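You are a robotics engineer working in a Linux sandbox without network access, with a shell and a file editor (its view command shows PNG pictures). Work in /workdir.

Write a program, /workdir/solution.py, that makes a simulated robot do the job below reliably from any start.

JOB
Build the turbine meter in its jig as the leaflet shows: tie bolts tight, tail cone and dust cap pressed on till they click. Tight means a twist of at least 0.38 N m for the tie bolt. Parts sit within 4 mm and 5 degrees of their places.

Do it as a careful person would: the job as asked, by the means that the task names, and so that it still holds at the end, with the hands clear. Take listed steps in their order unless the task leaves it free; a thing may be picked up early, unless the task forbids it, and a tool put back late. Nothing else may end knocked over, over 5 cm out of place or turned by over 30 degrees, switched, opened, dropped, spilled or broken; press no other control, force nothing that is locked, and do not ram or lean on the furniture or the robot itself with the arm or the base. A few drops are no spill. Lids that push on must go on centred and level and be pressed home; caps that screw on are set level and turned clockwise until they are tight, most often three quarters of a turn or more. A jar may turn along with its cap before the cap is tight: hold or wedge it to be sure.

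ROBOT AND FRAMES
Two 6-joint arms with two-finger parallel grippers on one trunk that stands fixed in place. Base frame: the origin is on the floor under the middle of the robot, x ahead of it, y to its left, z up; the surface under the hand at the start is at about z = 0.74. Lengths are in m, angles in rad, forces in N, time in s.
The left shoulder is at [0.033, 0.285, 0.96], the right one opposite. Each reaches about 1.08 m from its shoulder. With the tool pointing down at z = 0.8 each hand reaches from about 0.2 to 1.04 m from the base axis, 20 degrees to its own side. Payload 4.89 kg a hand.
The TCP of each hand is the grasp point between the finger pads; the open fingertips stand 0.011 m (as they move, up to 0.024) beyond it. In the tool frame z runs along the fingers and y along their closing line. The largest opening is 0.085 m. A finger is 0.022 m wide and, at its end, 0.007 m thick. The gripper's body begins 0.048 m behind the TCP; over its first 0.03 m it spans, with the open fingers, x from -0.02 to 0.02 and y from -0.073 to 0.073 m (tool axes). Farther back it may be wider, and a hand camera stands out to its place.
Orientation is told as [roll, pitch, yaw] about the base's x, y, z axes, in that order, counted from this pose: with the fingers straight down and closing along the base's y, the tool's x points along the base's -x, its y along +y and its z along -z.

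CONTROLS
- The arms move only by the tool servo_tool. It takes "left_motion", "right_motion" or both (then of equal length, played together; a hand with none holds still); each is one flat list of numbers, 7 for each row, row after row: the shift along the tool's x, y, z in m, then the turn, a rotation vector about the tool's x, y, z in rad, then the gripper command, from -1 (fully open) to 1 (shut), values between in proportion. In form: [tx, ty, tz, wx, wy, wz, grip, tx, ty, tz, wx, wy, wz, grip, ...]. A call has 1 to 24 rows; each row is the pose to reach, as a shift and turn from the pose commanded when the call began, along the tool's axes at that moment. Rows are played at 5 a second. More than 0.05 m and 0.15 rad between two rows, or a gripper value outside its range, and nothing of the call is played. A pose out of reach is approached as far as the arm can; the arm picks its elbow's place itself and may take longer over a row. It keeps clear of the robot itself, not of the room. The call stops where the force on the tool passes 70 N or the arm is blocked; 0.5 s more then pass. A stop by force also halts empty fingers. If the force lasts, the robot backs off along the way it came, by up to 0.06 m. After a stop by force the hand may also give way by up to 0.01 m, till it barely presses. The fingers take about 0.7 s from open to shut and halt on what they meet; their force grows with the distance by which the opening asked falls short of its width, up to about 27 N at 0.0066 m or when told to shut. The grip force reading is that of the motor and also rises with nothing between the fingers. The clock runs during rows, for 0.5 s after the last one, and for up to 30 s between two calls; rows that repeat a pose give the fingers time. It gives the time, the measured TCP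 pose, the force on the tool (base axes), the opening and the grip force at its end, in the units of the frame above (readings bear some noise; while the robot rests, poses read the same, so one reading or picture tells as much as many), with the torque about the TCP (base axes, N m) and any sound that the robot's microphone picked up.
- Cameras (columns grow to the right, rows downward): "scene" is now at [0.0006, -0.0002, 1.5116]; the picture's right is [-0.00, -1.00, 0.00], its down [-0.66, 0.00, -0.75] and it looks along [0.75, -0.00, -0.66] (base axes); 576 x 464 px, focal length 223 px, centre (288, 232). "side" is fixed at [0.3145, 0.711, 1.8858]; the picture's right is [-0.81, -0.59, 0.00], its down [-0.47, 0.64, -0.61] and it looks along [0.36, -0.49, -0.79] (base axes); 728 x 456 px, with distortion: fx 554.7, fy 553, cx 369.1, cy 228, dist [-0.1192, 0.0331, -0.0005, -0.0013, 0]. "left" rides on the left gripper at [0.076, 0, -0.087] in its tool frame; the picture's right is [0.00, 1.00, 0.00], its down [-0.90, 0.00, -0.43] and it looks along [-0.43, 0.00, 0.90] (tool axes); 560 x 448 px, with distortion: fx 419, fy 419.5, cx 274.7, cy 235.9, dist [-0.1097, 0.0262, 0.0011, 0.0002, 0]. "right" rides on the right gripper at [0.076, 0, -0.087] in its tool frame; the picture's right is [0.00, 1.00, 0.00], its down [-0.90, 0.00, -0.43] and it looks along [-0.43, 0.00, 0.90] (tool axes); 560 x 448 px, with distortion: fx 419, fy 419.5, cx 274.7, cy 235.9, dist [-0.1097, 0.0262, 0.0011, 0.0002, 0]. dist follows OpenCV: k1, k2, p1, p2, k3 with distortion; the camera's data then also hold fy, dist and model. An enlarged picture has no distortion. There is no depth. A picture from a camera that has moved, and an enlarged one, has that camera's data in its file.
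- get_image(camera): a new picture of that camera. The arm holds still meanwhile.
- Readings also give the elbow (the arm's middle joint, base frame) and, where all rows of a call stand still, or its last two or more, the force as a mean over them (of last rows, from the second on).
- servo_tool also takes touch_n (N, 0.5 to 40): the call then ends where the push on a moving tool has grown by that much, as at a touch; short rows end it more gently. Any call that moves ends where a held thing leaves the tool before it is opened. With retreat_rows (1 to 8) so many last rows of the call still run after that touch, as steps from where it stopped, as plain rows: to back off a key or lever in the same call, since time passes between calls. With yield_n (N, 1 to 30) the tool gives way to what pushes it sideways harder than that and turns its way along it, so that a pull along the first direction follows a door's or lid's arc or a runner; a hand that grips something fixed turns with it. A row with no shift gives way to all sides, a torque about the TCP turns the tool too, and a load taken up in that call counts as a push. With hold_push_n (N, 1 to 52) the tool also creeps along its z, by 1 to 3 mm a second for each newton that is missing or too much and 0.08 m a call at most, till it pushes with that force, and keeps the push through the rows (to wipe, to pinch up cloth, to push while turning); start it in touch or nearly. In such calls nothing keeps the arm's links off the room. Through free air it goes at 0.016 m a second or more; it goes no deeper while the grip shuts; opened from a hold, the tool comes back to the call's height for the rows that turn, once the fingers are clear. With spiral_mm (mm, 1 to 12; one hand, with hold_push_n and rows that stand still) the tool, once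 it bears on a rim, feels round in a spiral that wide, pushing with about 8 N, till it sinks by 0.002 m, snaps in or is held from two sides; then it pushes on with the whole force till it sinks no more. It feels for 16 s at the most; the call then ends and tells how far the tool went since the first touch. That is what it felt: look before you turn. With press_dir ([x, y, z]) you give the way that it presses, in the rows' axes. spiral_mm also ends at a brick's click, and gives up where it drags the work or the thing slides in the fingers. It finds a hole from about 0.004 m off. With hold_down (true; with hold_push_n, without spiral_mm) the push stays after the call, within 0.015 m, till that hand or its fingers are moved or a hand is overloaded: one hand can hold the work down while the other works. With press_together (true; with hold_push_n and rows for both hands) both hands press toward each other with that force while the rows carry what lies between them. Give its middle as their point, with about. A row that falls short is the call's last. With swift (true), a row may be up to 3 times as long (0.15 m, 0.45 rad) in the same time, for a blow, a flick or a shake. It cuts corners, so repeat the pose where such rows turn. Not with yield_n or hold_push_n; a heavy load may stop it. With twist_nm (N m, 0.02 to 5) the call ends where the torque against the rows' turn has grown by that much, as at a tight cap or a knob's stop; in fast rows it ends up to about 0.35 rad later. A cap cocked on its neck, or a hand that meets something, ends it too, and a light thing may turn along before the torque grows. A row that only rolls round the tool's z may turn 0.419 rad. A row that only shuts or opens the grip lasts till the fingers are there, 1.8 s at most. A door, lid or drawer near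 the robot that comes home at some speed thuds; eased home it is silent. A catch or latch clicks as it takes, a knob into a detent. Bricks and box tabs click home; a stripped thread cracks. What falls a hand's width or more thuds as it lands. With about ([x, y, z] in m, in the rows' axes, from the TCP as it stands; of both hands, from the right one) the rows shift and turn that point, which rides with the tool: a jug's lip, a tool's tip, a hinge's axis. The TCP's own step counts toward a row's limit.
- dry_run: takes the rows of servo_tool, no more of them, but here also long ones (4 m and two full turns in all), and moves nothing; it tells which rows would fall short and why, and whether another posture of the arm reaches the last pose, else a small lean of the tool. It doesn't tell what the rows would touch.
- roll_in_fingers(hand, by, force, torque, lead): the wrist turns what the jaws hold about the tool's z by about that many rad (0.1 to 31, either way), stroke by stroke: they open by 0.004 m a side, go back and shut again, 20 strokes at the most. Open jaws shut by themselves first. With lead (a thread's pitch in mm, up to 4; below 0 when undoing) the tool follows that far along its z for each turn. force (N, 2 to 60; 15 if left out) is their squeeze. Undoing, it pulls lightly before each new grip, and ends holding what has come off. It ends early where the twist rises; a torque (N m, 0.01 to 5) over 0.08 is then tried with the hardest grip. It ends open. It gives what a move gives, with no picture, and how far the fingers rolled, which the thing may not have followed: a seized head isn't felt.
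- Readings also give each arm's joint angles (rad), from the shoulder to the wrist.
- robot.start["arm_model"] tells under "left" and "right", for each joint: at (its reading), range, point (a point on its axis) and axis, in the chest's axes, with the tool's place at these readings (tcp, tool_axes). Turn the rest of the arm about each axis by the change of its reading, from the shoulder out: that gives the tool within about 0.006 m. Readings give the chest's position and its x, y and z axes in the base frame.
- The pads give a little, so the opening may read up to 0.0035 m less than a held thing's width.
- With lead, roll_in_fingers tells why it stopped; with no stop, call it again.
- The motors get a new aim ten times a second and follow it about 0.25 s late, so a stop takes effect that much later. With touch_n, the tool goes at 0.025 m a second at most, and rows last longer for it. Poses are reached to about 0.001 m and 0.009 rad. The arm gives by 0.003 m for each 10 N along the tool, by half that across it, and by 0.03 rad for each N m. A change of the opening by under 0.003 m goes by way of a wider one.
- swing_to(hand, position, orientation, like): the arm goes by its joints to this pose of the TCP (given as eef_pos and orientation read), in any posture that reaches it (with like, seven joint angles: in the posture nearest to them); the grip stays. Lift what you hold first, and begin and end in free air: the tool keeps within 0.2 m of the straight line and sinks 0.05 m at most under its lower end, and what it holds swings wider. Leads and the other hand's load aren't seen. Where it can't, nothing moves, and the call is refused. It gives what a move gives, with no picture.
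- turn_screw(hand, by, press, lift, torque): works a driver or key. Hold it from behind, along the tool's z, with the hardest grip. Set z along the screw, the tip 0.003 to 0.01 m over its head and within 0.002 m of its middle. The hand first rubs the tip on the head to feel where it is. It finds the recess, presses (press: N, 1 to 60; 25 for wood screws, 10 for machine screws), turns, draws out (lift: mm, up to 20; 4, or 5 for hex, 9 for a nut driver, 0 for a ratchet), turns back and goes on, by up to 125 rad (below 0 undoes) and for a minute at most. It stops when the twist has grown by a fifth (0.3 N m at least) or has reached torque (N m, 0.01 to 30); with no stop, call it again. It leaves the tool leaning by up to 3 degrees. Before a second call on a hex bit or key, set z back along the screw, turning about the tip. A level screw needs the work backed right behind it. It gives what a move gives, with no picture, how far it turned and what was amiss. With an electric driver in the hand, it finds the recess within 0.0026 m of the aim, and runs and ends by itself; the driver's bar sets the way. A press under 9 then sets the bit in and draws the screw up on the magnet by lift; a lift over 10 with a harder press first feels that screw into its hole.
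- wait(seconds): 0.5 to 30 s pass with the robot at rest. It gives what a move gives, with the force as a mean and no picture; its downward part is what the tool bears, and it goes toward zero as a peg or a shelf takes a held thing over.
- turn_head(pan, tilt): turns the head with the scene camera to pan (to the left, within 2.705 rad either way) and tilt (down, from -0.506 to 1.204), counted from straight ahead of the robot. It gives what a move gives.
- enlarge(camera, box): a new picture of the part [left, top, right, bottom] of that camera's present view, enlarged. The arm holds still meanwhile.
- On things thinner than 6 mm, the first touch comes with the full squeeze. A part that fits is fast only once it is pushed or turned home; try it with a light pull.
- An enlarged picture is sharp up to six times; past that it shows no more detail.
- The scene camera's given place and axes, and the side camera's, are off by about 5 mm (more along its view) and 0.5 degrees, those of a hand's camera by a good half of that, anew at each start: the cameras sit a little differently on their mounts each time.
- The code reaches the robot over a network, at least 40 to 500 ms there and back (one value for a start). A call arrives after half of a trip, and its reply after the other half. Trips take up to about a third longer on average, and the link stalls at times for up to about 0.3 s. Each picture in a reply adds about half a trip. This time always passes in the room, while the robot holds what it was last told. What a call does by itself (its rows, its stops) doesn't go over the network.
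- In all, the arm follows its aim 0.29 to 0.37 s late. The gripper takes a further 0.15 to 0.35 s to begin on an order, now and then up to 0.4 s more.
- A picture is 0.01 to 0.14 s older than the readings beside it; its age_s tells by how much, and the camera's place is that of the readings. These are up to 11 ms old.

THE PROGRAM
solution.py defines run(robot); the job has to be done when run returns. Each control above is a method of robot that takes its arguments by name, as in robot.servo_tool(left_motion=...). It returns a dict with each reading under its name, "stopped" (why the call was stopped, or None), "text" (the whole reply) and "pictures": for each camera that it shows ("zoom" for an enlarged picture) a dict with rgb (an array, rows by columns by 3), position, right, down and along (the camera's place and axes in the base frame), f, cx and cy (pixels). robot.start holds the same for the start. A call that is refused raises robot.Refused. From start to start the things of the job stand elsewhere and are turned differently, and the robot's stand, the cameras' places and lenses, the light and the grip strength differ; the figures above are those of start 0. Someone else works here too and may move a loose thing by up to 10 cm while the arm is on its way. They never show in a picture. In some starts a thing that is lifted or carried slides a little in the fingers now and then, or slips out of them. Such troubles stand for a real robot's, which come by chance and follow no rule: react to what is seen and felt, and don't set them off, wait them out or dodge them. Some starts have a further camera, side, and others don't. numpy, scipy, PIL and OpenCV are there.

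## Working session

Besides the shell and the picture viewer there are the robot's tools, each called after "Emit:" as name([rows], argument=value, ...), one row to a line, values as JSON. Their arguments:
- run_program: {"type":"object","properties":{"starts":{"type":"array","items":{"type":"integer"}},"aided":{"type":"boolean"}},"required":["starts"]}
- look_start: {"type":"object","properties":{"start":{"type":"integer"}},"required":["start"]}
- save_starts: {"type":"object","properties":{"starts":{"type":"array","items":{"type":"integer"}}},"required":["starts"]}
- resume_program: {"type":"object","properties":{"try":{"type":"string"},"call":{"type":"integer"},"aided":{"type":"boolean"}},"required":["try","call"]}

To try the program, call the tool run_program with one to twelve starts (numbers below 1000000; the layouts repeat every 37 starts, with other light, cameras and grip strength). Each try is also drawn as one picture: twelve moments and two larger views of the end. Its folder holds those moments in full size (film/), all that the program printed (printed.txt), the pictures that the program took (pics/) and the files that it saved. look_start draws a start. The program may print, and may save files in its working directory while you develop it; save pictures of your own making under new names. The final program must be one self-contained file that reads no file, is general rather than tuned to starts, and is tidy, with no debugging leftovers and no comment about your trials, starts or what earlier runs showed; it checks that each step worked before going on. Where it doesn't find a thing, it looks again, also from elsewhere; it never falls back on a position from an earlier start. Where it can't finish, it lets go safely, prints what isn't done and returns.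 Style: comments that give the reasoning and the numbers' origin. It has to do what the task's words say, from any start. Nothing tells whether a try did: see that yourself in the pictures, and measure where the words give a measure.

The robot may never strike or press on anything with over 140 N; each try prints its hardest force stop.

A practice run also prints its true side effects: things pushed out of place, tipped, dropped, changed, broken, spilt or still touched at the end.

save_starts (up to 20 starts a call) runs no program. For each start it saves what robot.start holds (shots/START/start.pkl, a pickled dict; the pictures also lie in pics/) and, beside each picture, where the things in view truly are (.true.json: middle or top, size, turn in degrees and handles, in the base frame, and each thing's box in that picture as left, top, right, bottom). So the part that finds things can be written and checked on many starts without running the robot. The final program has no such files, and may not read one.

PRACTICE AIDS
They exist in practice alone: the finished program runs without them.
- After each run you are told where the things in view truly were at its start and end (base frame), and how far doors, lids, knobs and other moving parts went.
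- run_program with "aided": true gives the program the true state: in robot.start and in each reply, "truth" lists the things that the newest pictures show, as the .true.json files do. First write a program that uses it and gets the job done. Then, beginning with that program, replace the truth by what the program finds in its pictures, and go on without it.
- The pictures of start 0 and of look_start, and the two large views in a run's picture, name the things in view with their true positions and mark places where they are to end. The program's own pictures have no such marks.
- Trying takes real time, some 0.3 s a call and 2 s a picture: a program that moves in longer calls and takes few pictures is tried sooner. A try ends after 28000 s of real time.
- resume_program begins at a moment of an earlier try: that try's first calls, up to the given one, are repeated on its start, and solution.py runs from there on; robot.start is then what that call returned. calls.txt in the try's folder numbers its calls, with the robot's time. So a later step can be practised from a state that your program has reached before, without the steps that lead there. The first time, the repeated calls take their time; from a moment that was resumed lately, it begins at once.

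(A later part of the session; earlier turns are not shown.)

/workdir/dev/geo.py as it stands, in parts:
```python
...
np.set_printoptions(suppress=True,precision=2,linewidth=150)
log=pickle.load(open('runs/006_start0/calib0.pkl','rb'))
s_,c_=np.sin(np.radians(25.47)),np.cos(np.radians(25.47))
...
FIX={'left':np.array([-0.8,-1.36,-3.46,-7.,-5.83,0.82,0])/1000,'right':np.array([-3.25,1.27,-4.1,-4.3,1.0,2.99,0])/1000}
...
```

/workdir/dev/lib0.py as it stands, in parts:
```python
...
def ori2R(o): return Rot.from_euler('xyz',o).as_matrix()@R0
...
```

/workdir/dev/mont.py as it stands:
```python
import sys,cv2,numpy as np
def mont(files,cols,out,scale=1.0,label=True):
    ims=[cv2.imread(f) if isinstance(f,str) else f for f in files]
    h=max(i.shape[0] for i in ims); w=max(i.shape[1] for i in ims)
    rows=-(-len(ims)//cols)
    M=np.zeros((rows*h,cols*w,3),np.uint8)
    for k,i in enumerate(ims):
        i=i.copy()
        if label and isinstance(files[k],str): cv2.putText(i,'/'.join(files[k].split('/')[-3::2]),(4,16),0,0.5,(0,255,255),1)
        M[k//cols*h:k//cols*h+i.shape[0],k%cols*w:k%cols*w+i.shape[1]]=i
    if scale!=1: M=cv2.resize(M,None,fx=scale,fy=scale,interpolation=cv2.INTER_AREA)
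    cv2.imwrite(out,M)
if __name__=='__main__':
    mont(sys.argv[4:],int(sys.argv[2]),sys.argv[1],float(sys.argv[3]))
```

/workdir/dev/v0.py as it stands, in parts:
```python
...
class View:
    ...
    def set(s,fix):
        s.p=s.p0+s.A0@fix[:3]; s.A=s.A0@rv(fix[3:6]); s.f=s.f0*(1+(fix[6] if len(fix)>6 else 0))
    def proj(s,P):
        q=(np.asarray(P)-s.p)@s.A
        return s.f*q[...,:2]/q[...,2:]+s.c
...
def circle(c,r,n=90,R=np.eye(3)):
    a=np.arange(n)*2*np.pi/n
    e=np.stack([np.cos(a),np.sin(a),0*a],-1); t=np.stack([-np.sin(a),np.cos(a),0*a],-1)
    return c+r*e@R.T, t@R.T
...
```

```bash
cd /workdir; ls -d runs/*; cat runs/007_start0/printed.txt; tail -22 runs/008*/printed.txt; ls -la --time-style=full-iso runs/00[78]*/hand.pkl
```

```text
runs/002_start0
runs/003_start0
runs/004_start0
runs/005_start0
runs/006_start0
runs/007_start0
runs/007_start37
go [-1.1 -0.1  1. ] [-2. -2. -0.] 1.8 None 0.0851 [0.7, 0.8, -0.1]
go [-0.5 -0.9  0.4] [2. 1. 4.] 5.6 None 0.0853 [0.6, 0.8, -0.5]
go [-3.3 22.8 -1.1] [ -0. -36.  -5.] 8.3 None 0.0851 [-0.7, -0.3, 0.4]
go [ 0.2 -0.1 -0.2] [ 0. -2. -2.] 9.3 None 0.0853 [-0.6, -0.2, -0.3]
go [0. 0. 0.] [0. 0. 0.] 12.2 None 0.0513 [0.4, 0.2, -0.1]
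go [0. 0. 0.] [-0. -0. -1.] 14.9 None 0.0173 [-0.4, -0.5, 0.5]
go [0.4 1.2 0.1] [ 1. -3. -4.] 19.8 None 0.0001 [0.5, 0.6, -0.9]
go [-2.6  0.2  0.6] [2. 5. 3.] 24.1 None 0.0851 [0.9, 0.9, -0.8]
go [ 0.5 -0.1  0.4] [-0.  1.  5.] 28.5 None 0.0001 [0.6, 0.5, 0.1]
go [ 0.   0.4 -0.7] [-2.  5. -5.] 30.3 None 0.0001 [0.3, 0.4, 0.5]
go [-0.3 -0.6 -0.3] [-2. -4.  3.] 31.3 None 0.0001 [0.4, -1.0, -0.6]
go [-0.5 -0.3 21.9] [-2. -4.  3.] 33.1 stopped in row 6 (right hand): the force on the tool changed by as much as was asked; the commanded pose now lies on the row's line, as far along as the tool got 0.0001 [-0.5, -0.1, 0.7]
1 0.0001 [0.6995, -0.1103, 0.7719] [-0.5, -0.1, 0.7]
clock: 33.1
left_eef_pos: [0.5477, 0.2999, 1.1005]
left_orientation: [0.003, 0.005, 0.002]
left_wrist_force: [-0.5, 0.5, 0.2]
left_moment: [0.01, 0.0, 0.0]
left_grip_width: 0.0851
left_grasp_force: 0.0
left_joint angles: [-0.028, -0.01, 0.0, 1.688, 1.674, 1.574, -0.024]
left_elbow: [0.0568, 0.4121, 1.3852]
right_eef_pos: [0.6995, -0.1103, 0.7719]
right_orientation: [-0.002, -0.004, 0.003]
right_wrist_force: [-0.5, -0.1, 0.7]
right_moment: [0.03, 0.03, -0.02]
right_grip_width: 0.0001
right_grasp_force: 17.4
right_joint angles: [0.262, 0.771, 0.0, 1.496, 2.271, 1.573, 0.258]
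right_elbow: [0.344, -0.3356, 1.2674]
right joints allow a turn about the tool's z of: [2.793, -3.316]
chest position: [0.0, 0.0, 0.96]
chest axes: [[1.0, 0.0, 0.0], [0.0, 1.0, 0.0], [0.0, 0.0, 1.0]]
head pan, tilt: [-0.003, 0.726]
stopped in row 6 (right hand): the force on the tool changed by as much as was asked; the commanded pose now lies on the row's line, as far along as the tool got
go [ 0.4 -0.3  0.2] [-2.  5.  4.] 34.8 None 0.0168 [-0.3, -0.4, 0.0]
go [-0.9  0.3  0. ] [ 7. -4. -5.] 35.8 None 0.0168 [-0.2, 0.4, 0.1]
go [-0.5  0.5 22.3] [ 7. -4. -5.] 37.7 stopped in row 6 (right hand): the force on the tool changed by as much as was asked; the commanded pose now lies on the row's line, as far along as the tool got 0.0168 [0.2, -0.2, -0.2]
0.6 0.0168 [0.6995, -0.1095, 0.7723] [0.2, -0.2, -0.2]
go [-0.5 -0.7 -0.5] [-2.  5.  3.] 39.3 None 0.0338 [-0.6, -0.5, -0.4]
go [ 0.3  0.1 -0.2] [-2. -4. -5.] 40.3 None 0.0338 [0.6, 0.0, 1.0]
go [ 0.3  0.1 21.3] [-2.  0. -3.] 42.4 stopped in row 7 (right hand): the force on the tool changed by as much as was asked; the commanded pose now lies on the row's line, as far along as the tool got 0.0338 [0.4, 0.2, 2.2]
0.2 0.0338 [0.7003, -0.1099, 0.7713] [0.4, 0.2, 2.2]
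go [-0.1  0.1 -0.2] [-2. -2.  5.] 44.0 None 0.0508 [0.3, 0.3, -1.0]
go [-0.1  0.1 -0.3] [-2. -2. -3.] 45.0 None 0.0508 [0.0, 0.1, -0.7]
go [ 0.  -0.7 18.6] [ 0.  0. -3.] 47.2 stopped in row 8 (right hand): the force on the tool changed by as much as was asked; the commanded pose now lies on the row's line, as far along as the tool got 0.0508 [-0.4, -0.3, 0.9]
-0.2 0.0508 [0.7, -0.1107, 0.7686] [-0.4, -0.3, 0.9]
go [-0.4  0.5  0.2] [-2. -0.  5.] 48.8 None 0.0682 [0.0, 0.5, -0.2]
go [0.6 0.7 0.2] [ 7. -0. -3.] 49.8 None 0.0682 [0.1, 0.1, 1.1]
go [ 0.7 -0.2 14.8] [ 0.  0. -4.] 52.5 stopped in row 10 (right hand): the force on the tool changed by as much as was asked; the commanded pose now lies on the row's line, as far along as the tool got 0.0682 [1.0, -0.7, 1.2]
-0.6 0.0682 [0.7007, -0.1102, 0.7648] [1.0, -0.7, 1.2]
go [-0.6 -0.3  0. ] [0. 0. 5.] 54.1 None 0.0851 [0.4, -0.6, -0.2]
go [ 0.5 -0.3  0.1] [ 0.  2. -4.] 55.1 None 0.0851 [0.0, 0.2, 0.3]
go [-0.3  0.6  8.8] [ 0.  0. -4.] 58.5 stopped in row 14 (right hand): the force on the tool changed by as much as was asked; the commanded pose now lies on the row's line, as far along as the tool got 0.0851 [0.5, -0.3, 1.5]
-1 0.0851 [0.6997, -0.1094, 0.7588] [0.5, -0.3, 1.5]
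go [-0.9  0.1 -0.1] [1. 2. 5.] 60.3 None 0.0847 [0.5, 0.0, 0.0]
go [0.3 0.2 0.1] [1. 2. 5.] 61.2 None 0.0847 [0.4, 0.0, -0.4]
go [0.3 0.2 0.1] [ 0.  0. -3.] 62.2 None 0.0847 [-1.1, 0.2, 0.9]
go [ 0.2  0.3 -0.4] [ 0.  2. -3.] 63.2 None 0.0847 [0.3, 0.3, -0.7]
go [ 0.1 -0.9 -0.7] [ 0. -4.  4.] 64.2 None 0.0847 [0.8, -0.3, -0.9]
go [-0.2  0.2  0.4] [ 0. -4.  4.] 65.2 None 0.0847 [0.3, -0.5, 0.6]
go [ 0.7 -0.6  0.6] [ 0.  5. -5.] 66.2 None 0.0847 [-0.1, -0.3, 0.2]
go [-0.2  0.6 -0.4] [ 2. -2. -5.] 67.8 None 0.0852 [-0.3, -0.4, -0.1]
go [ 0.  -0.5  0.4] [ 0. -2.  3.] 68.8 None 0.0852 [-0.1, 0.5, -0.1]
go [-0.6  0.7  0. ] [ 0. -2.  3.] 69.8 None 0.085 [1.3, 0.0, 0.5]
go [ 0.6 -0.2 -0.1] [-7.  7. -4.] 70.7 None 0.0854 [-0.4, 0.6, -1.0]
go [-0.4  0.4  0.1] [ 3. -3. -2.] 71.7 None 0.0847 [-0.3, -0.7, -0.6]
go [ 0.1 -0.1  0.2] [3. 5. 5.] 72.7 None 0.0851 [-0.1, -0.2, 0.6]
go [ 0.1 -0.6  0.2] [-4. -5. -4.] 73.7 None 0.0847 [0.1, -0.1, 0.4]
120.4195008277893
-rw-r--r-- 1 agent agent 2999770 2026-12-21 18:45:36.778767328 +0000 runs/007_start0/hand.pkl
-rw-r--r-- 1 agent agent 2999762 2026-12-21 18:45:36.058767303 +0000 runs/007_start37/hand.pkltail: cannot open 'runs/008*/printed.txt' for reading: No such file or directory
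```

```bash
cd /workdir && cat > dev/hand.py <<'E'
import sys; sys.path.insert(0,'dev')
from geo import *
from lib0 import ori2R
H=pickle.load(open('runs/007_start0/hand.pkl','rb'))
ims=[]
for l in H:
    v=View(l['pic'],FIX['left']); r=l['r']; p=np.array(r['right_eef_pos']); R=ori2R(r['right_orientation'])
    zs=np.arange(-200,40,0.5)/1000; ys=np.arange(-110,110,0.5)/1000
    e=R[:,0] if l['tag']=='side' else R[:,1]
    P=p+zs[:,None,None]*R[:,2]+ys[None,:,None]*e
    im=cv2.remap(v.rgb[...,::-1],v.proj(P).astype(np.float32),None,1); im=(255*(im/255.)**0.6).astype(np.uint8)
    for k in range(0,480,40): im[k,::4]=(0,0,255) if k==400 else (0,255,255)
    for k in range(20,440,40): im[::4,k]=(0,0,255) if k==220 else (0,255,255)
    ims.append(im)
mont(ims,4,'/tmp/m.png')
E
python3 dev/hand.py
```

```text
(no output)
```

View /tmp/m.png

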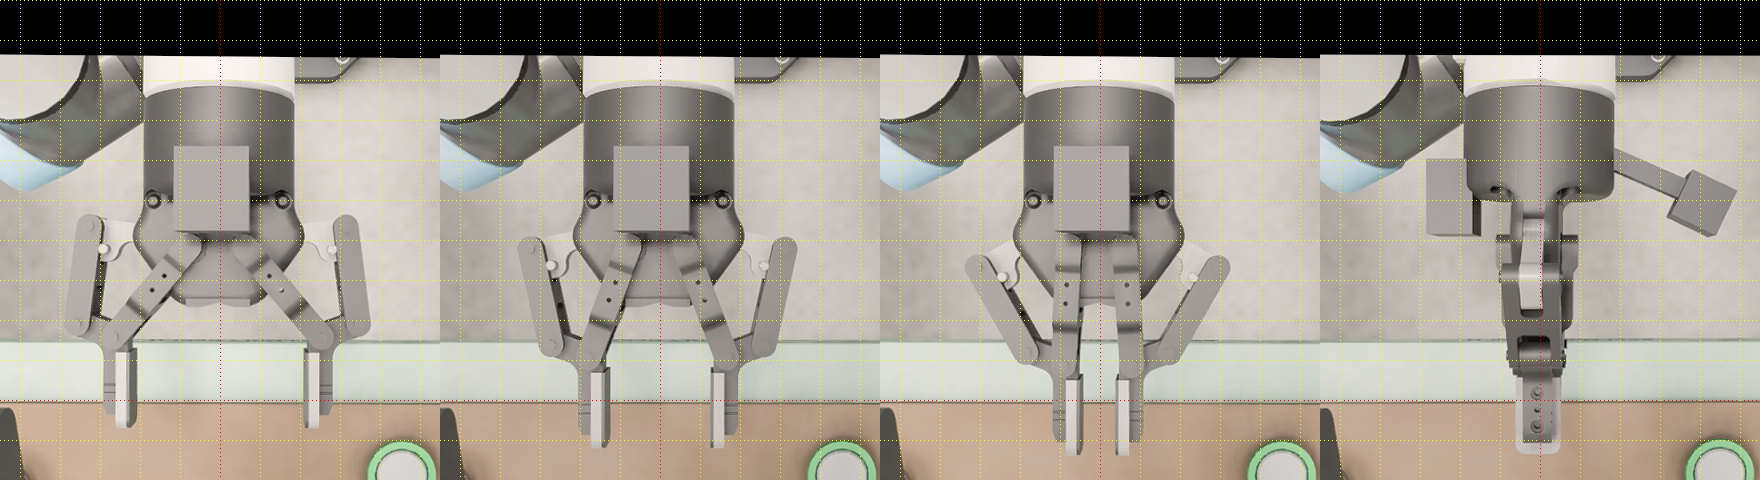

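```bash
mkdir -p /workdir/src && cd /workdir && cat > src/a_head.py <<'E'
"""Builds the turbine meter in its jig, in the order of the leaflet.

The head camera finds the board, the hand cameras find the parts on it. Each
part is measured by fitting the edges of its model to an enlarged picture three
times: where it lies, how it sits in the fingers, and where it has come to rest
on the stack. The last fit checks the step and gives the aim of the next one.

Lengths are in m and angles in rad, except in the tables of shapes (mm). A pose
is a 4 x 4 matrix. A part's frame has its origin in the middle of its foot and z
up along its axis.
"""
import itertools

import cv2
import numpy as np
from scipy.spatial.transform import Rotation

MM = 1e-3
DEG = np.pi / 180
UP = np.array([0.0, 0.0, 1.0])
TOOL_DOWN = np.diag([-1.0, 1.0, -1.0])  # the tool's axes at orientation [0, 0, 0]


class Trouble(Exception):
    """A step did not work; the text says what was seen or felt."""


# --------------------------------------------------------------------------
# Poses
# --------------------------------------------------------------------------

def turn(vector):
    return cv2.Rodrigues(np.asarray(vector, float))[0]


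def turn_vector(matrix):
    return Rotation.from_matrix(matrix[:3, :3]).as_rotvec()


def about_z(angle):
    return turn([0, 0, angle])


def pose(place=(0, 0, 0), axes=np.eye(3)):
    out = np.eye(4)
    out[:3, :3], out[:3, 3] = axes, place
    return out


def inverse(frame):
    return pose(-frame[:3, :3].T @ frame[:3, 3], frame[:3, :3].T)


def carry(frame, points):
    """Points given in the frame, in the axes that the frame is given in."""
    return np.asarray(points, float) @ frame[:3, :3].T + frame[:3, 3]


def shifted(frame, shift):
    return pose(frame[:3, 3] + shift, frame[:3, :3])


def unit(vectors):
    vectors = np.asarray(vectors, float)
    return vectors / (np.linalg.norm(vectors, axis=-1, keepdims=True) + 1e-12)


def swing(start, end):
    """The smallest rotation that takes one direction to another."""
    axis = np.cross(start, end)
    angle = np.arctan2(np.linalg.norm(axis), np.dot(start, end))
    return turn(angle * unit(axis + [1e-9, 0, 0]))


def lean_of(frame):
    return np.arccos(np.clip(frame[2, 2], -1, 1))


def yaw_of(frame):
    """The turn about the vertical that is left once the lean is taken out."""
    level = swing(frame[:3, 2], UP) @ frame[:3, :3]
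    return np.arctan2(level[1, 0], level[0, 0])


def wrap(angle, period=2 * np.pi):
    return (angle + period / 2) % period - period / 2


def apart(first, second):
    """The level distance between two poses."""
    return np.linalg.norm(first[:2, 3] - second[:2, 3])

E
cat > src/b_shapes.py <<'E'

# --------------------------------------------------------------------------
# Shapes. All sizes were measured in calibrated pictures from several sides.
# --------------------------------------------------------------------------

class Piece:
    """A solid of revolution.

    outline: the corners (r, z) of its section, anticlockwise, in mm.
    rings: the circles (r, z) that show as edges in a picture.
    """
    CELL = 0.2  # mm; the grid in which the section is looked up

    def __init__(self, outline, rings, place=(0, 0, 0), axes=np.eye(3), clear=False):
        self.frame = pose(np.array(place) * MM, axes)
        self.clear = clear
        corners = np.array(outline, float)
        self.size = corners.max(0) * MM
        # The section is shrunk by a cell, so that an edge doesn't hide itself.
        cells = np.round(corners / self.CELL).astype(np.int32) + [0, 2]
        section = np.zeros(cells.max(0)[::-1] + 3, np.uint8)
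        self.section = cv2.erode(cv2.fillPoly(section, [cells], 1), np.ones((3, 3)))
        angles = [np.arange(0, 1, 1 / max(24, int(3 * r))) * 2 * np.pi for r, _ in rings]
        self.rings = np.array([(r * MM, z * MM, a) for (r, z), each in zip(rings, angles)
                               for a in each]).reshape(-1, 3)
        # Outward faces give the contour: (r, z, the normal's r and z) every 1.5 mm.
        skin = []
        for start, end in zip(corners, np.roll(corners, -1, 0)):
            run = end - start
            count = int(np.linalg.norm(run) / 1.5) if run[1] > 0 else 0
            skin += [(*(start + run * (k + 0.5) / count) * MM, *unit([run[1], -run[0]]))
                     for k in range(count)]
        self.skin = np.array(skin).reshape(-1, 4)

    def edges(self, eye):
        """Points on the rings and on the contour as seen from eye, and their tangents."""
        eye = carry(inverse(self.frame), eye)
        r, z, a = self.rings.T
        points = [np.c_[r * np.cos(a), r * np.sin(a), z]]
        tangents = [np.c_[-np.sin(a), np.cos(a), 0 * a]]
        r, z, out, up = self.skin.T
        # On the contour the normal is square to the line of sight.
        cosine = (r * out - (eye[2] - z) * up) / (out * np.hypot(*eye[:2]) + 1e-9)
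        seen = abs(cosine) < 0.97
        r, z, out, up = self.skin[seen].T
        for sign in (-1, 1):
            a = np.arctan2(eye[1], eye[0]) + sign * np.arccos(cosine[seen])
            points.append(np.c_[r * np.cos(a), r * np.sin(a), z])
            tangents.append(np.c_[-up * np.cos(a), -up * np.sin(a), out])
        return carry(self.frame, np.vstack(points)), np.vstack(tangents) @ self.frame[:3, :3].T

    def holds(self, points):
        local = carry(inverse(self.frame), points) / (self.CELL * MM)
        rows, columns = self.section.shape
        row = np.clip(local[..., 2] + 2.5, 0, rows - 1).astype(int)
        column = np.minimum(np.hypot(local[..., 0], local[..., 1]) + 0.5, columns - 1)
        return self.section[row, column.astype(int)] > 0


class Shape:
    """A round core, and pieces and straight edges (mm) that stand out from it."""
    SIGHT = np.cumsum(np.linspace(0.7, 3, 36)) * MM  # steps along a line of sight

    def __init__(self, core, extras=(), lines=(), period=None):
        self.core, self.extras, self.period = list(core), list(extras), period
        self.radius = max(piece.size[0] for piece in core)
        self.height = max(piece.size[1] + piece.frame[2, 3] for piece in core)
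        self.span = max([self.radius] + [np.hypot(*piece.frame[:2, 3]) + piece.size.max()
                                         for piece in extras])
        self.lines = np.array([(start + (end - start) * share, unit(end - start))
                               for start, end in np.reshape(lines, (-1, 2, 3)) * MM
                               for share in np.linspace(0.1, 0.9, 8)]).reshape(-1, 2, 3)

    def edges(self, eye, whole=True):
        """The edge points that an eye (in the shape's frame) sees, and their tangents."""
        pieces = self.core + self.extras * whole
        found = [piece.edges(eye) for piece in pieces]
        found += [(self.lines[:, 0], self.lines[:, 1])] * whole
        points, tangents = (np.vstack(each) for each in zip(*found))
        sight = points[:, None] + unit(eye - points)[:, None] * self.SIGHT[:, None]
        hidden = np.zeros(len(points), bool)
        for piece in pieces:
            if not piece.clear:
                hidden |= piece.holds(sight).any(1)
        return points[~hidden], tangents[~hidden]


def tube(inner, outer, low, high):
    return [(inner, low), (outer, low), (outer, high), (inner, high)]


def spigot(z):
    """The chamfered steel collar, 10 mm high, that centres the next part."""
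    top = [(19, z + 8.8), (17.8, z + 10), (17, z + 10), (16.3, z + 9.3)]
    return Piece([(16.3, z), (19, z)] + top, top + [(19, z)])


def lugs(thickness, mouth, bore, depth):
    """The three bolt lugs of a flange, and their straight upper edges."""
    pieces, lines = [], []
    for angle in LUG_ANGLES:
        axes = about_z(angle)
        hole = [(mouth, thickness), (bore, thickness - depth)]
        pieces.append(Piece([(bore, 0), (11, 0), (11, thickness)] + hole,
                            [(11, thickness)] + hole, axes @ [BOLT_CIRCLE / MM, 0, 0]))
        lines += [[axes @ (x, y, thickness) for x in (28, 43)] for y in (-11, 11)]
    return dict(extras=pieces, lines=lines, period=2 * np.pi / 3)


BOLT_CIRCLE = 43 * MM
LUG_ANGLES = np.array([0, 120, -120]) * DEG
ALONG_X = turn([0, np.pi / 2, 0])
SHAFT_HOLE = [(3.8, 0), (2.7, -1.1)]  # its mouth and the end of its chamfer, from the top face

BASE = Shape([Piece(tube(16.3, 29, 0, 14), [(29, 14)]), spigot(14)], **lugs(14, 7, 3.8, 3.2))
GASKET = Shape([Piece(tube(20, 25, 0, 4), [(20, 4), (25, 4), (25, 0)])])
SPOOL = Shape([Piece(tube(16.3, 25, 0, 30), [(25, 30), (25, 0), (16.3, 30)]), spigot(30)])
STRAIGHTENER = Shape([Piece(tube(0, 15.8, 0, 30),
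                            [(15.8, 30), (14.4, 30), (8, 30), (7, 30), (15.8, 0)])])
CARRIER = Shape([Piece(tube(16.3, 25, 0, 14), [(25, 14), (25, 0)]), spigot(14),
                 Piece([(0, 16), (6, 16), (6, 25), (2.5, 25), (2.5, 63), (1.5, 64), (0, 64)],
                       [(6, 25)])])
BEARING = Shape([Piece([(2.7, 0), (8, 0), (8, 8), (3.8, 8), (2.7, 6.9)],
                       [(8, 8), (6.6, 8), (4.8, 8), (3.8, 8), (2.7, 6.9), (8, 0)])])
ROTOR = Shape([Piece([(2.7, 0), (8, 0), (8, 14), (3.8, 14), (2.7, 12.9)],
                     [(8, 14), (3.8, 14), (2.7, 12.9)])])
CONE = Shape([Piece([(0, 0), (8, 0), (8, 11), (6, 15), (2, 18), (0, 18)], [(8, 0), (8, 7.5)])])
HOUSING = Shape([Piece(tube(16.3, 29, 0, 9.5), [(29, 9.5), (16.3, 9.5), (25, 9.5), (29, 0)]),
                 Piece(tube(16.3, 25, 9.5, 50), [(25, 50)], clear=True), spigot(50)])
COLLAR = Shape([Piece(tube(25.6, 29.5, 0, 14), [(29.5, 14), (25.6, 14), (29.5, 0), (25.6, 0)])],
               [Piece([(0, 0), (5, 0), (5, 11), (6, 11), (6, 21), (0, 21)], [(6, 21), (6, 11)],
                      (29.5, 0, 7), ALONG_X)], period=2 * np.pi)
FLANGE = Shape([Piece(tube(16.3, 29, 0, 12), [(29, 12)]),
                Piece([(16.3, 12), (20, 12), (20, 34.5), (18.5, 36), (16.3, 36)],
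                      [(20, 34.5), (18.5, 36), (16.3, 36), (20, 12)])], **lugs(12, 5.3, 4.4, 0.9))
CAP = Shape([Piece(tube(0, 23, 0, 13.5), [(23, 13.5), (23, 0)])])
BOLT = Shape([Piece([(0, 0), (4, 0), (4, 130), (6.5, 130), (6.5, 138), (0, 138)],
                    [(6.5, 138), (6.5, 130), (4, 0)])])

E
cat > src/c_vision.py <<'E'

# --------------------------------------------------------------------------
# Fitting shapes to pictures
# --------------------------------------------------------------------------

class View:
    """An undistorted picture with its camera's pose (x right, y down, z ahead)."""
    DIRECTIONS = 12  # edges are sorted by direction in steps of 15 degrees

    def __init__(self, picture, camera=None, tool=None, opening=None):
        self.rgb, self.f = picture["rgb"], picture["f"]
        self.centre = np.array([picture["cx"], picture["cy"]]) - 0.5
        if "dist" in picture:
            lens = np.diag([self.f, picture.get("fy", self.f), 1.0])
            ideal = np.diag([self.f, self.f, 1.0])
            lens[:2, 2] = ideal[:2, 2] = self.centre
            self.rgb = cv2.undistort(self.rgb, lens, np.array(picture["dist"]), None, ideal)
        self.camera = given_camera(picture) if camera is None else camera
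        self.tool, self.opening = tool, opening
        self.image = cv2.GaussianBlur(self.rgb.astype(np.float32), (0, 0), 0.8)
        # A root evens out contrast, so that black parts show their edges too.
        self.image = 16 * np.sqrt(self.image + 4)
        self.size = np.array(self.rgb.shape[1::-1])
        self._maps = {}

    @property
    def eye(self):
        return self.camera[:3, 3]

    def project(self, points):
        local = (np.asarray(points) - self.eye) @ self.camera[:3, :3]
        return self.f * local[..., :2] / np.maximum(local[..., 2:], 1e-3) + self.centre

    def rays(self, pixels):
        flat = (np.asarray(pixels, float) - self.centre) / self.f
        return np.concatenate([flat, np.ones_like(flat[..., :1])], -1) @ self.camera[:3, :3].T

    def on_level(self, pixels, z):
        rays = self.rays(pixels)
        return self.eye + rays * (z - self.eye[2]) / rays[..., 2:]

    def scale(self, point):
        """Pixels to the metre at this point."""
        return self.f / max((point - self.eye) @ self.camera[:3, 2], 0.02)

    def shows(self, points):
        """Whether points lie in the picture and not behind the camera's own fingers."""
        pixels = self.project(points)
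        inside = ((pixels > 3) & (pixels < self.size - 4)).all(-1)
        if self.tool is None:
            return inside
        to_tool = inverse(self.tool)
        eye = carry(to_tool, self.eye)
        ray = carry(to_tool, points) - eye + 1e-9
        for low, high in finger_boxes(self.opening):
            enter, leave = (low - 0.5 * MM - eye) / ray, (high + 0.5 * MM - eye) / ray
            first = np.minimum(enter, leave).max(-1)
            inside &= (first > np.maximum(enter, leave).min(-1)) | (first > 1)
        return inside

    def outline(self, shape, frame, whole=True):
        """The shape's visible edge points: in the room, as pixels, and their normals there."""
        points, tangents = shape.edges(carry(inverse(frame), self.eye), whole)
        points, tangents = carry(frame, points), tangents @ frame[:3, :3].T
        seen = self.shows(points)
        points, pixels = points[seen], self.project(points[seen])
        along = unit(self.project(points + 0.1 * MM * tangents[seen]) - pixels)
        return points, pixels, along[:, ::-1] * [1, -1]

    def nearest_edges(self, pixels, normals, reach):
        """How far along each normal the likeliest edge lies, and whether there is one."""
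        steps = np.arange(-np.ceil(reach) - 1.5, np.ceil(reach) + 1.6, 0.5)
        lines = []
        for aside in (-1.5, 0, 1.5):
            spots = (pixels + aside * normals[:, ::-1] * [1, -1])[:, None]
            spots = (spots + steps[:, None] * normals[:, None]).astype(np.float32)
            lines.append(cv2.remap(self.image, spots, None, cv2.INTER_LINEAR,
                                   borderMode=cv2.BORDER_REPLICATE))
        mean = sum(lines) / 3
        across = np.linalg.norm(mean[:, 2:] - mean[:, :-2], axis=-1)
        along = np.linalg.norm(lines[2] - lines[0], axis=-1)[:, 2:-2] / 3
        before, here, after, steps = across[:, :-2], across[:, 1:-1], across[:, 2:], steps[2:-2]
        # An edge is a peak above the grain that runs within 25 degrees of the model's.
        peak = (here >= before) & (here > after) & (here > 2) & (along < 0.47 * here)
        merit = peak * np.sqrt(here) * np.exp(-(steps / reach) ** 2 * 1.5)
        best = np.arange(len(pixels)), merit.argmax(1)
        bend = np.minimum(before[best] - 2 * here[best] + after[best], -1e-6)
        offsets = steps[best[1]] + np.clip(0.25 * (before[best] - after[best]) / bend, -0.5, 0.5)
        return offsets, merit[best] > 0

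    def edge_maps(self, shrink):
        """For each direction, how much each pixel of the shrunk picture is an edge of it."""
        if shrink not in self._maps:
            small = cv2.resize(self.image, None, fx=1 / shrink, fy=1 / shrink,
                               interpolation=cv2.INTER_AREA)
            dx, dy = (cv2.Sobel(small, -1, *order) / 8 for order in ((1, 0), (0, 1)))
            xx, xy, yy = (dx * dx).sum(-1), (dx * dy).sum(-1), (dy * dy).sum(-1)
            power = xx + yy + 1e-6
            strength = power / (power + 9)
            maps = []
            for angle in np.arange(self.DIRECTIONS) * np.pi / self.DIRECTIONS:
                c, s = np.cos(angle), np.sin(angle)
                share = (c * c * xx + 2 * c * s * xy + s * s * yy) / power
                maps.append(cv2.GaussianBlur((strength * share ** 6).astype(np.float32),
                                             (0, 0), 0.8))
            self._maps[shrink] = maps
        return self._maps[shrink]

    def slide(self, shape, frame, doubt, whole=True, grain=0.6 * MM):
        """Slides the outline over the picture by up to doubt. Gives the best match and pose."""
        middle = carry(frame, [0, 0, shape.height / 2])
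        shrink = max(1, int(round(grain * self.scale(middle))))
        maps = self.edge_maps(shrink)
        _, pixels, normals = self.outline(shape, frame, whole)
        if len(pixels) < 12:
            return 0.0, frame
        every = 1 + len(pixels) // 250
        cells = np.round((pixels[::every] + 0.5) / shrink - 0.5).astype(int)
        kinds = np.arctan2(normals[::every, 1], normals[::every, 0]) / np.pi * self.DIRECTIONS
        reach = int(doubt * self.scale(middle) / shrink)
        total = np.zeros((2 * reach + 1, 2 * reach + 1), np.float32)
        for (u, v), kind in zip(cells, np.round(kinds).astype(int) % self.DIRECTIONS):
            left, top = max(u - reach, 0), max(v - reach, 0)
            patch = maps[kind][top:v + reach + 1, left:u + reach + 1]
            left, top = left - u + reach, top - v + reach
            total[top:top + patch.shape[0], left:left + patch.shape[1]] += patch
        _, match, _, corner = cv2.minMaxLoc(total)
        pixel = self.project(middle) + (np.array(corner) - reach) * shrink
        return match / len(cells), shifted(frame, self.on_level(pixel, middle[2]) - middle)


def given_camera(picture):
    axes = np.column_stack([picture[name] for name in ("right", "down", "along")])
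    return pose(picture["position"], Rotation.from_matrix(axes).as_matrix())


def edge_equations(view, shape, frame, pivot, reach, whole=True):
    """Linear equations for a shift and a turn about pivot that puts the outline on its edges.

    Gives the rows, their right sides in pixels, and for each outline point whether an
    edge lies within 0.25 mm of it.
    """
    points, pixels, normals = view.outline(shape, frame, whole)
    if len(points) == 0:
        return np.zeros((0, 6)), np.zeros(0), np.zeros(0, bool)
    scale = view.scale(points.mean(0))
    reach = max(reach * scale, 1.5)
    offsets, found = view.nearest_edges(pixels, normals, reach)
    depth = (points - view.eye) @ view.camera[:3, 2]
    away = -((pixels - view.centre) * normals).sum(1) / view.f
    pull = np.c_[normals, away] @ view.camera[:3, :3].T * (view.f / depth)[:, None]
    weights = found / np.sqrt(1 + (offsets / (0.3 * reach)) ** 2)
    rows = np.c_[pull, np.cross(points - pivot, pull)] * weights[:, None]
    return rows, offsets * weights, found & (abs(offsets) < max(0.25 * MM * scale, 0.8))


def nudged(frame, step, pivot):
    """The frame after a shift and a turn about pivot."""
    rotation = turn(step[3:])
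    return pose(pivot + step[:3] + rotation @ (frame[:3, 3] - pivot), rotation @ frame[:3, :3])


FREE = (20 * MM, 20 * MM, 20 * MM, 0.5, 0.5, 0.5)
STANDING = (20 * MM, 20 * MM, 0.01 * MM, 1e-4, 1e-4, 0.5)
COARSE_TO_FINE = np.array([1.2, 0.9, 0.7, 0.5, 0.4, 0.3, 0.3, 0.25]) * MM


def refine(views, shape, frame, slack=FREE, axes=np.eye(3), whole=True, reaches=COARSE_TO_FINE):
    """Fits the pose to the edges. Gives the share of the outline that is matched, and the pose.

    slack: how far the pose may be from the first guess, along and about the given axes.
    """
    # Neighbouring edge points err together, so each counts as good to about 2 pixels.
    spring = 2 * np.kron(np.eye(2), axes.T) / np.array(slack)[:, None]
    moved = np.zeros(6)
    for reach in reaches:
        pivot = carry(frame, [0, 0, shape.height / 2])
        rows, sides, matched = zip(*[edge_equations(view, shape, frame, pivot, reach, whole)
                                     for view in views])
        step = np.linalg.lstsq(np.vstack([*rows, spring]),
                               np.concatenate([*sides, -spring @ moved]), rcond=None)[0]
        frame, moved = nudged(frame, step, pivot), moved + step
    return min(each.mean() if len(each) >= 20 else 0.0 for each in matched), frame

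E
cat > src/d_hand.py <<'E'

def tip_reach(opening):
    """How far the fingertips stand beyond the TCP: they swing on links of 55 mm."""
    return np.sqrt((55 * MM) ** 2 - (opening / 2 - 6.5 * MM) ** 2) - 30.7 * MM


def finger_boxes(opening):
    """Pad, finger and linkage of either side as boxes (low and high corner) in the tool's frame."""
    boxes = []
    for half_width, inner, outer, back, front in ((11, 0, 7, 38, 0), (7.5, 7, 14, 38, 6),
                                                  (18, 0, 33, 100, 38)):
        for side in (-1, 1):
            corners = np.array([(-half_width, inner, -back), (half_width, outer, -front)]) * MM
            corners = (corners + [0, opening / 2, tip_reach(opening)]) * [1, side, 1]
            boxes.append((corners.min(0), corners.max(0)))
    return boxes

E
cat > dev/build.sh <<'E'
#!/bin/bash
# build.sh [tail.py]: the clean program goes to dev/sol.py; solution.py gets it plus a development tail
cd /workdir; cat src/*.py > dev/sol.py; cat dev/sol.py $@ > solution.py
E
chmod +x dev/build.sh; cat src/*.py > dev/sol.py
cat > dev/dv.py <<'E'
import sys,pickle,time,glob,json,os; sys.path.insert(0,'/workdir/dev')
import sol; from sol import *
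from mont import mont
np.set_printoptions(suppress=True,precision=2,linewidth=170)
def overlay(v,items,k=1,whole=True):
    im=cv2.resize(v.rgb[...,::-1],None,fx=k,fy=k,interpolation=cv2.INTER_CUBIC).copy()
    for shape,T in items:
        P,uv,n=v.outline(shape,T,whole)
        if not len(P): continue
        d,ok=v.nearest_edges(uv,n,max(1.5,0.25e-3*v.scale(P.mean(0))))
        for u,o in zip((uv+0.5)*k-0.5,ok): cv2.circle(im,(int(round(u[0]*16)),int(round(u[1]*16))),14,(0,255,0) if o else (255,0,255),-1,cv2.LINE_AA,4)
    return im
def show(T): return '%s lean %.1f yaw %.1f'%(T[:3,3]*1000,lean_of(T)/DEG,yaw_of(T)/DEG)
E
cat > dev/geo3.py <<'E'
from dv import *
import geo
def views(tag):
    return [View(v.pic,pose(v.p,v.A)) for v in geo.views(tag)]
T0={'jig':(BASE,(0.785,-0.045,0.748),0),'spool':(SPOOL,(0.7,0.297,0.748),0),'carrier':(CARRIER,(0.743,0.388,0.74),0),'straightener':(STRAIGHTENER,(0.909,0.137,0.748),0),
'flange':(FLANGE,(0.947,0.283,0.748),-1),'gasket':(GASKET,(0.705,0.155,0.757),0),'housing':(HOUSING,(0.725,-0.229,0.748),0),'cone':(CONE,(0.753,-0.45,0.74),0),'bearing':(BEARING,(0.798,-0.136,0.748),0),
'rotor':(ROTOR,(0.946,-0.182,0.748),0),'cap':(CAP,(0.938,-0.077,0.748),0),'collar':(COLLAR,(0.687,-0.4,0.748),108),'bolts':(BOLT,(0.835,-0.325,0.748),0)}
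if __name__=='__main__':
    ims=[]
    for n,(sh,p,yaw) in T0.items():
        if len(sys.argv)>1 and n not in sys.argv: continue
        V=views(n); T=pose(p,about_z(yaw*DEG)); t=time.time()
        m,T=V[0].slide(sh,T,0.012); t1=time.time(); s,T=refine(V,sh,T)
        print(n,'%.2f %.2f'%(m,s),show(T),'%.2f %.2f'%(t1-t,time.time()-t1))
        # per-ring offsets
        for pc in sh.core+sh.extras[:1]:
            for r,z in sorted(set(map(tuple,pc.rings[:,:2]))):
                A=[];b=[];tot=0
                for v in V:
                    P,uv,nn=v.outline(sh,T); L=carry(inverse(T@pc.frame),P); k=(abs(np.hypot(L[:,0],L[:,1])-r)<1e-6)&(abs(L[:,2]-z)<1e-6)
                    if not k.any(): continue
                    P,uv,nn,L=P[k],uv[k],nn[k],L[k]; d,ok=v.nearest_edges(uv,nn,0.6e-3*v.scale(P[0])); tot+=len(d)
                    Rr=(T@pc.frame)[:3,:3]; er=unit(L*[1,1,0])@Rr.T; ez=Rr[:,2]
                    A.append(np.c_[((v.project(P+er*1e-4)-uv)*nn).sum(1),((v.project(P+ez*1e-4)-uv)*nn).sum(1)][ok]*10); b.append(d[ok])
                if not A: continue
                A=np.vstack(A);b=np.concatenate(b);w=np.ones(len(b))
                for it in range(8): x=np.linalg.lstsq(A*w[:,None],b*w,rcond=None)[0]; w=1/np.sqrt(1+((A@x-b)/0.5)**2)
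                print('    ring %.1f %.1f -> %.2f %.2f  found %.2f inl %.2f'%(r*1000,z*1000,r*1000+x[0],z*1000+x[1],len(b)/tot,(abs(A@x-b)<1).sum()/tot))
        ims+=[overlay(v,[(sh,T)])[:,40:520] for v in V[1:3]]
    mont(ims,4,'/tmp/m.png')
E
cd dev && sed -i "s#'runs/006#'/workdir/runs/006#" geo.py && python3 geo3.py jig flange carrier collar cone cap
```

```text
jig 0.74 0.65 [784.91 -45.08 748.13] lean 0.1 yaw -0.1 0.04 0.98
    ring 29.0 14.0 -> 29.00 13.87  found 0.91 inl 0.78
    ring 16.3 23.3 -> 16.25 23.33  found 1.00 inl 0.87
    ring 17.0 24.0 -> 16.91 24.17  found 1.00 inl 0.89
    ring 17.8 24.0 -> 17.84 24.04  found 1.00 inl 0.86
    ring 19.0 14.0 -> 19.01 14.20  found 1.00 inl 0.91
    ring 19.0 22.8 -> 19.02 22.80  found 0.99 inl 0.88
    ring 3.8 10.8 -> 3.88 11.08  found 0.91 inl 0.79
    ring 7.0 14.0 -> 6.93 14.14  found 0.98 inl 0.97
    ring 11.0 14.0 -> 10.99 13.86  found 0.97 inl 0.89
carrier 0.76 0.47 [743.59 388.02 739.87] lean 0.1 yaw 0.0 0.02 0.29
    ring 25.0 0.0 -> 24.98 -0.12  found 0.98 inl 0.67
    ring 25.0 14.0 -> 24.94 13.80  found 0.99 inl 0.76
    ring 16.3 23.3 -> 16.28 23.45  found 0.99 inl 0.59
    ring 17.0 24.0 -> 16.98 24.15  found 1.00 inl 0.76
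    ring 17.8 24.0 -> 17.82 23.89  found 0.93 inl 0.75
    ring 19.0 14.0 -> 18.97 14.02  found 1.00 inl 0.73
    ring 19.0 22.8 -> 19.04 22.71  found 0.97 inl 0.70
    ring 6.0 25.0 -> 5.94 25.66  found 0.87 inl 0.41
flange 0.70 0.58 [951.96 283.85 748.12] lean 0.0 yaw -1.1 0.04 0.52
    ring 29.0 12.0 -> 28.97 11.85  found 0.88 inl 0.78
    ring 16.3 36.0 -> 16.27 35.93  found 1.00 inl 0.96
    ring 18.5 36.0 -> 18.81 36.19  found 0.89 inl 0.81
    ring 20.0 12.0 -> 19.95 12.28  found 1.00 inl 0.97
    ring 20.0 34.5 -> 20.04 34.93  found 0.99 inl 0.87
    ring 4.4 11.1 -> 4.12 11.31  found 1.00 inl 0.83
    ring 5.3 12.0 -> 5.09 12.51  found 1.00 inl 0.92
    ring 11.0 12.0 -> 10.96 12.01  found 0.93 inl 0.82
cone 0.68 0.34 [ 755.05 -450.24  739.53] lean 1.5 yaw -0.0 0.01 0.07
    ring 8.0 0.0 -> 8.30 -0.14  found 0.85 inl 0.33
    ring 8.0 7.5 -> 8.02 7.51  found 0.90 inl 0.56
cap 0.82 0.72 [938.05 -76.93 747.89] lean 0.1 yaw -0.0 0.02 0.09
    ring 23.0 0.0 -> 22.93 0.16  found 1.00 inl 0.69
    ring 23.0 13.5 -> 22.92 13.42  found 1.00 inl 0.74
collar 0.70 0.62 [ 690.19 -410.23  747.54] lean 0.9 yaw 107.8 0.02 0.23
    ring 25.6 0.0 -> 25.91 0.38  found 0.94 inl 0.51
    ring 25.6 14.0 -> 25.68 13.92  found 0.99 inl 0.70
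    ring 29.5 0.0 -> 29.72 0.62  found 0.96 inl 0.91
    ring 29.5 14.0 -> 29.53 13.92  found 1.00 inl 0.96
    ring 6.0 11.0 -> 5.86 10.83  found 0.64 inl 0.62
    ring 6.0 21.0 -> 4.79 20.86  found 0.62 inl 0.52
```

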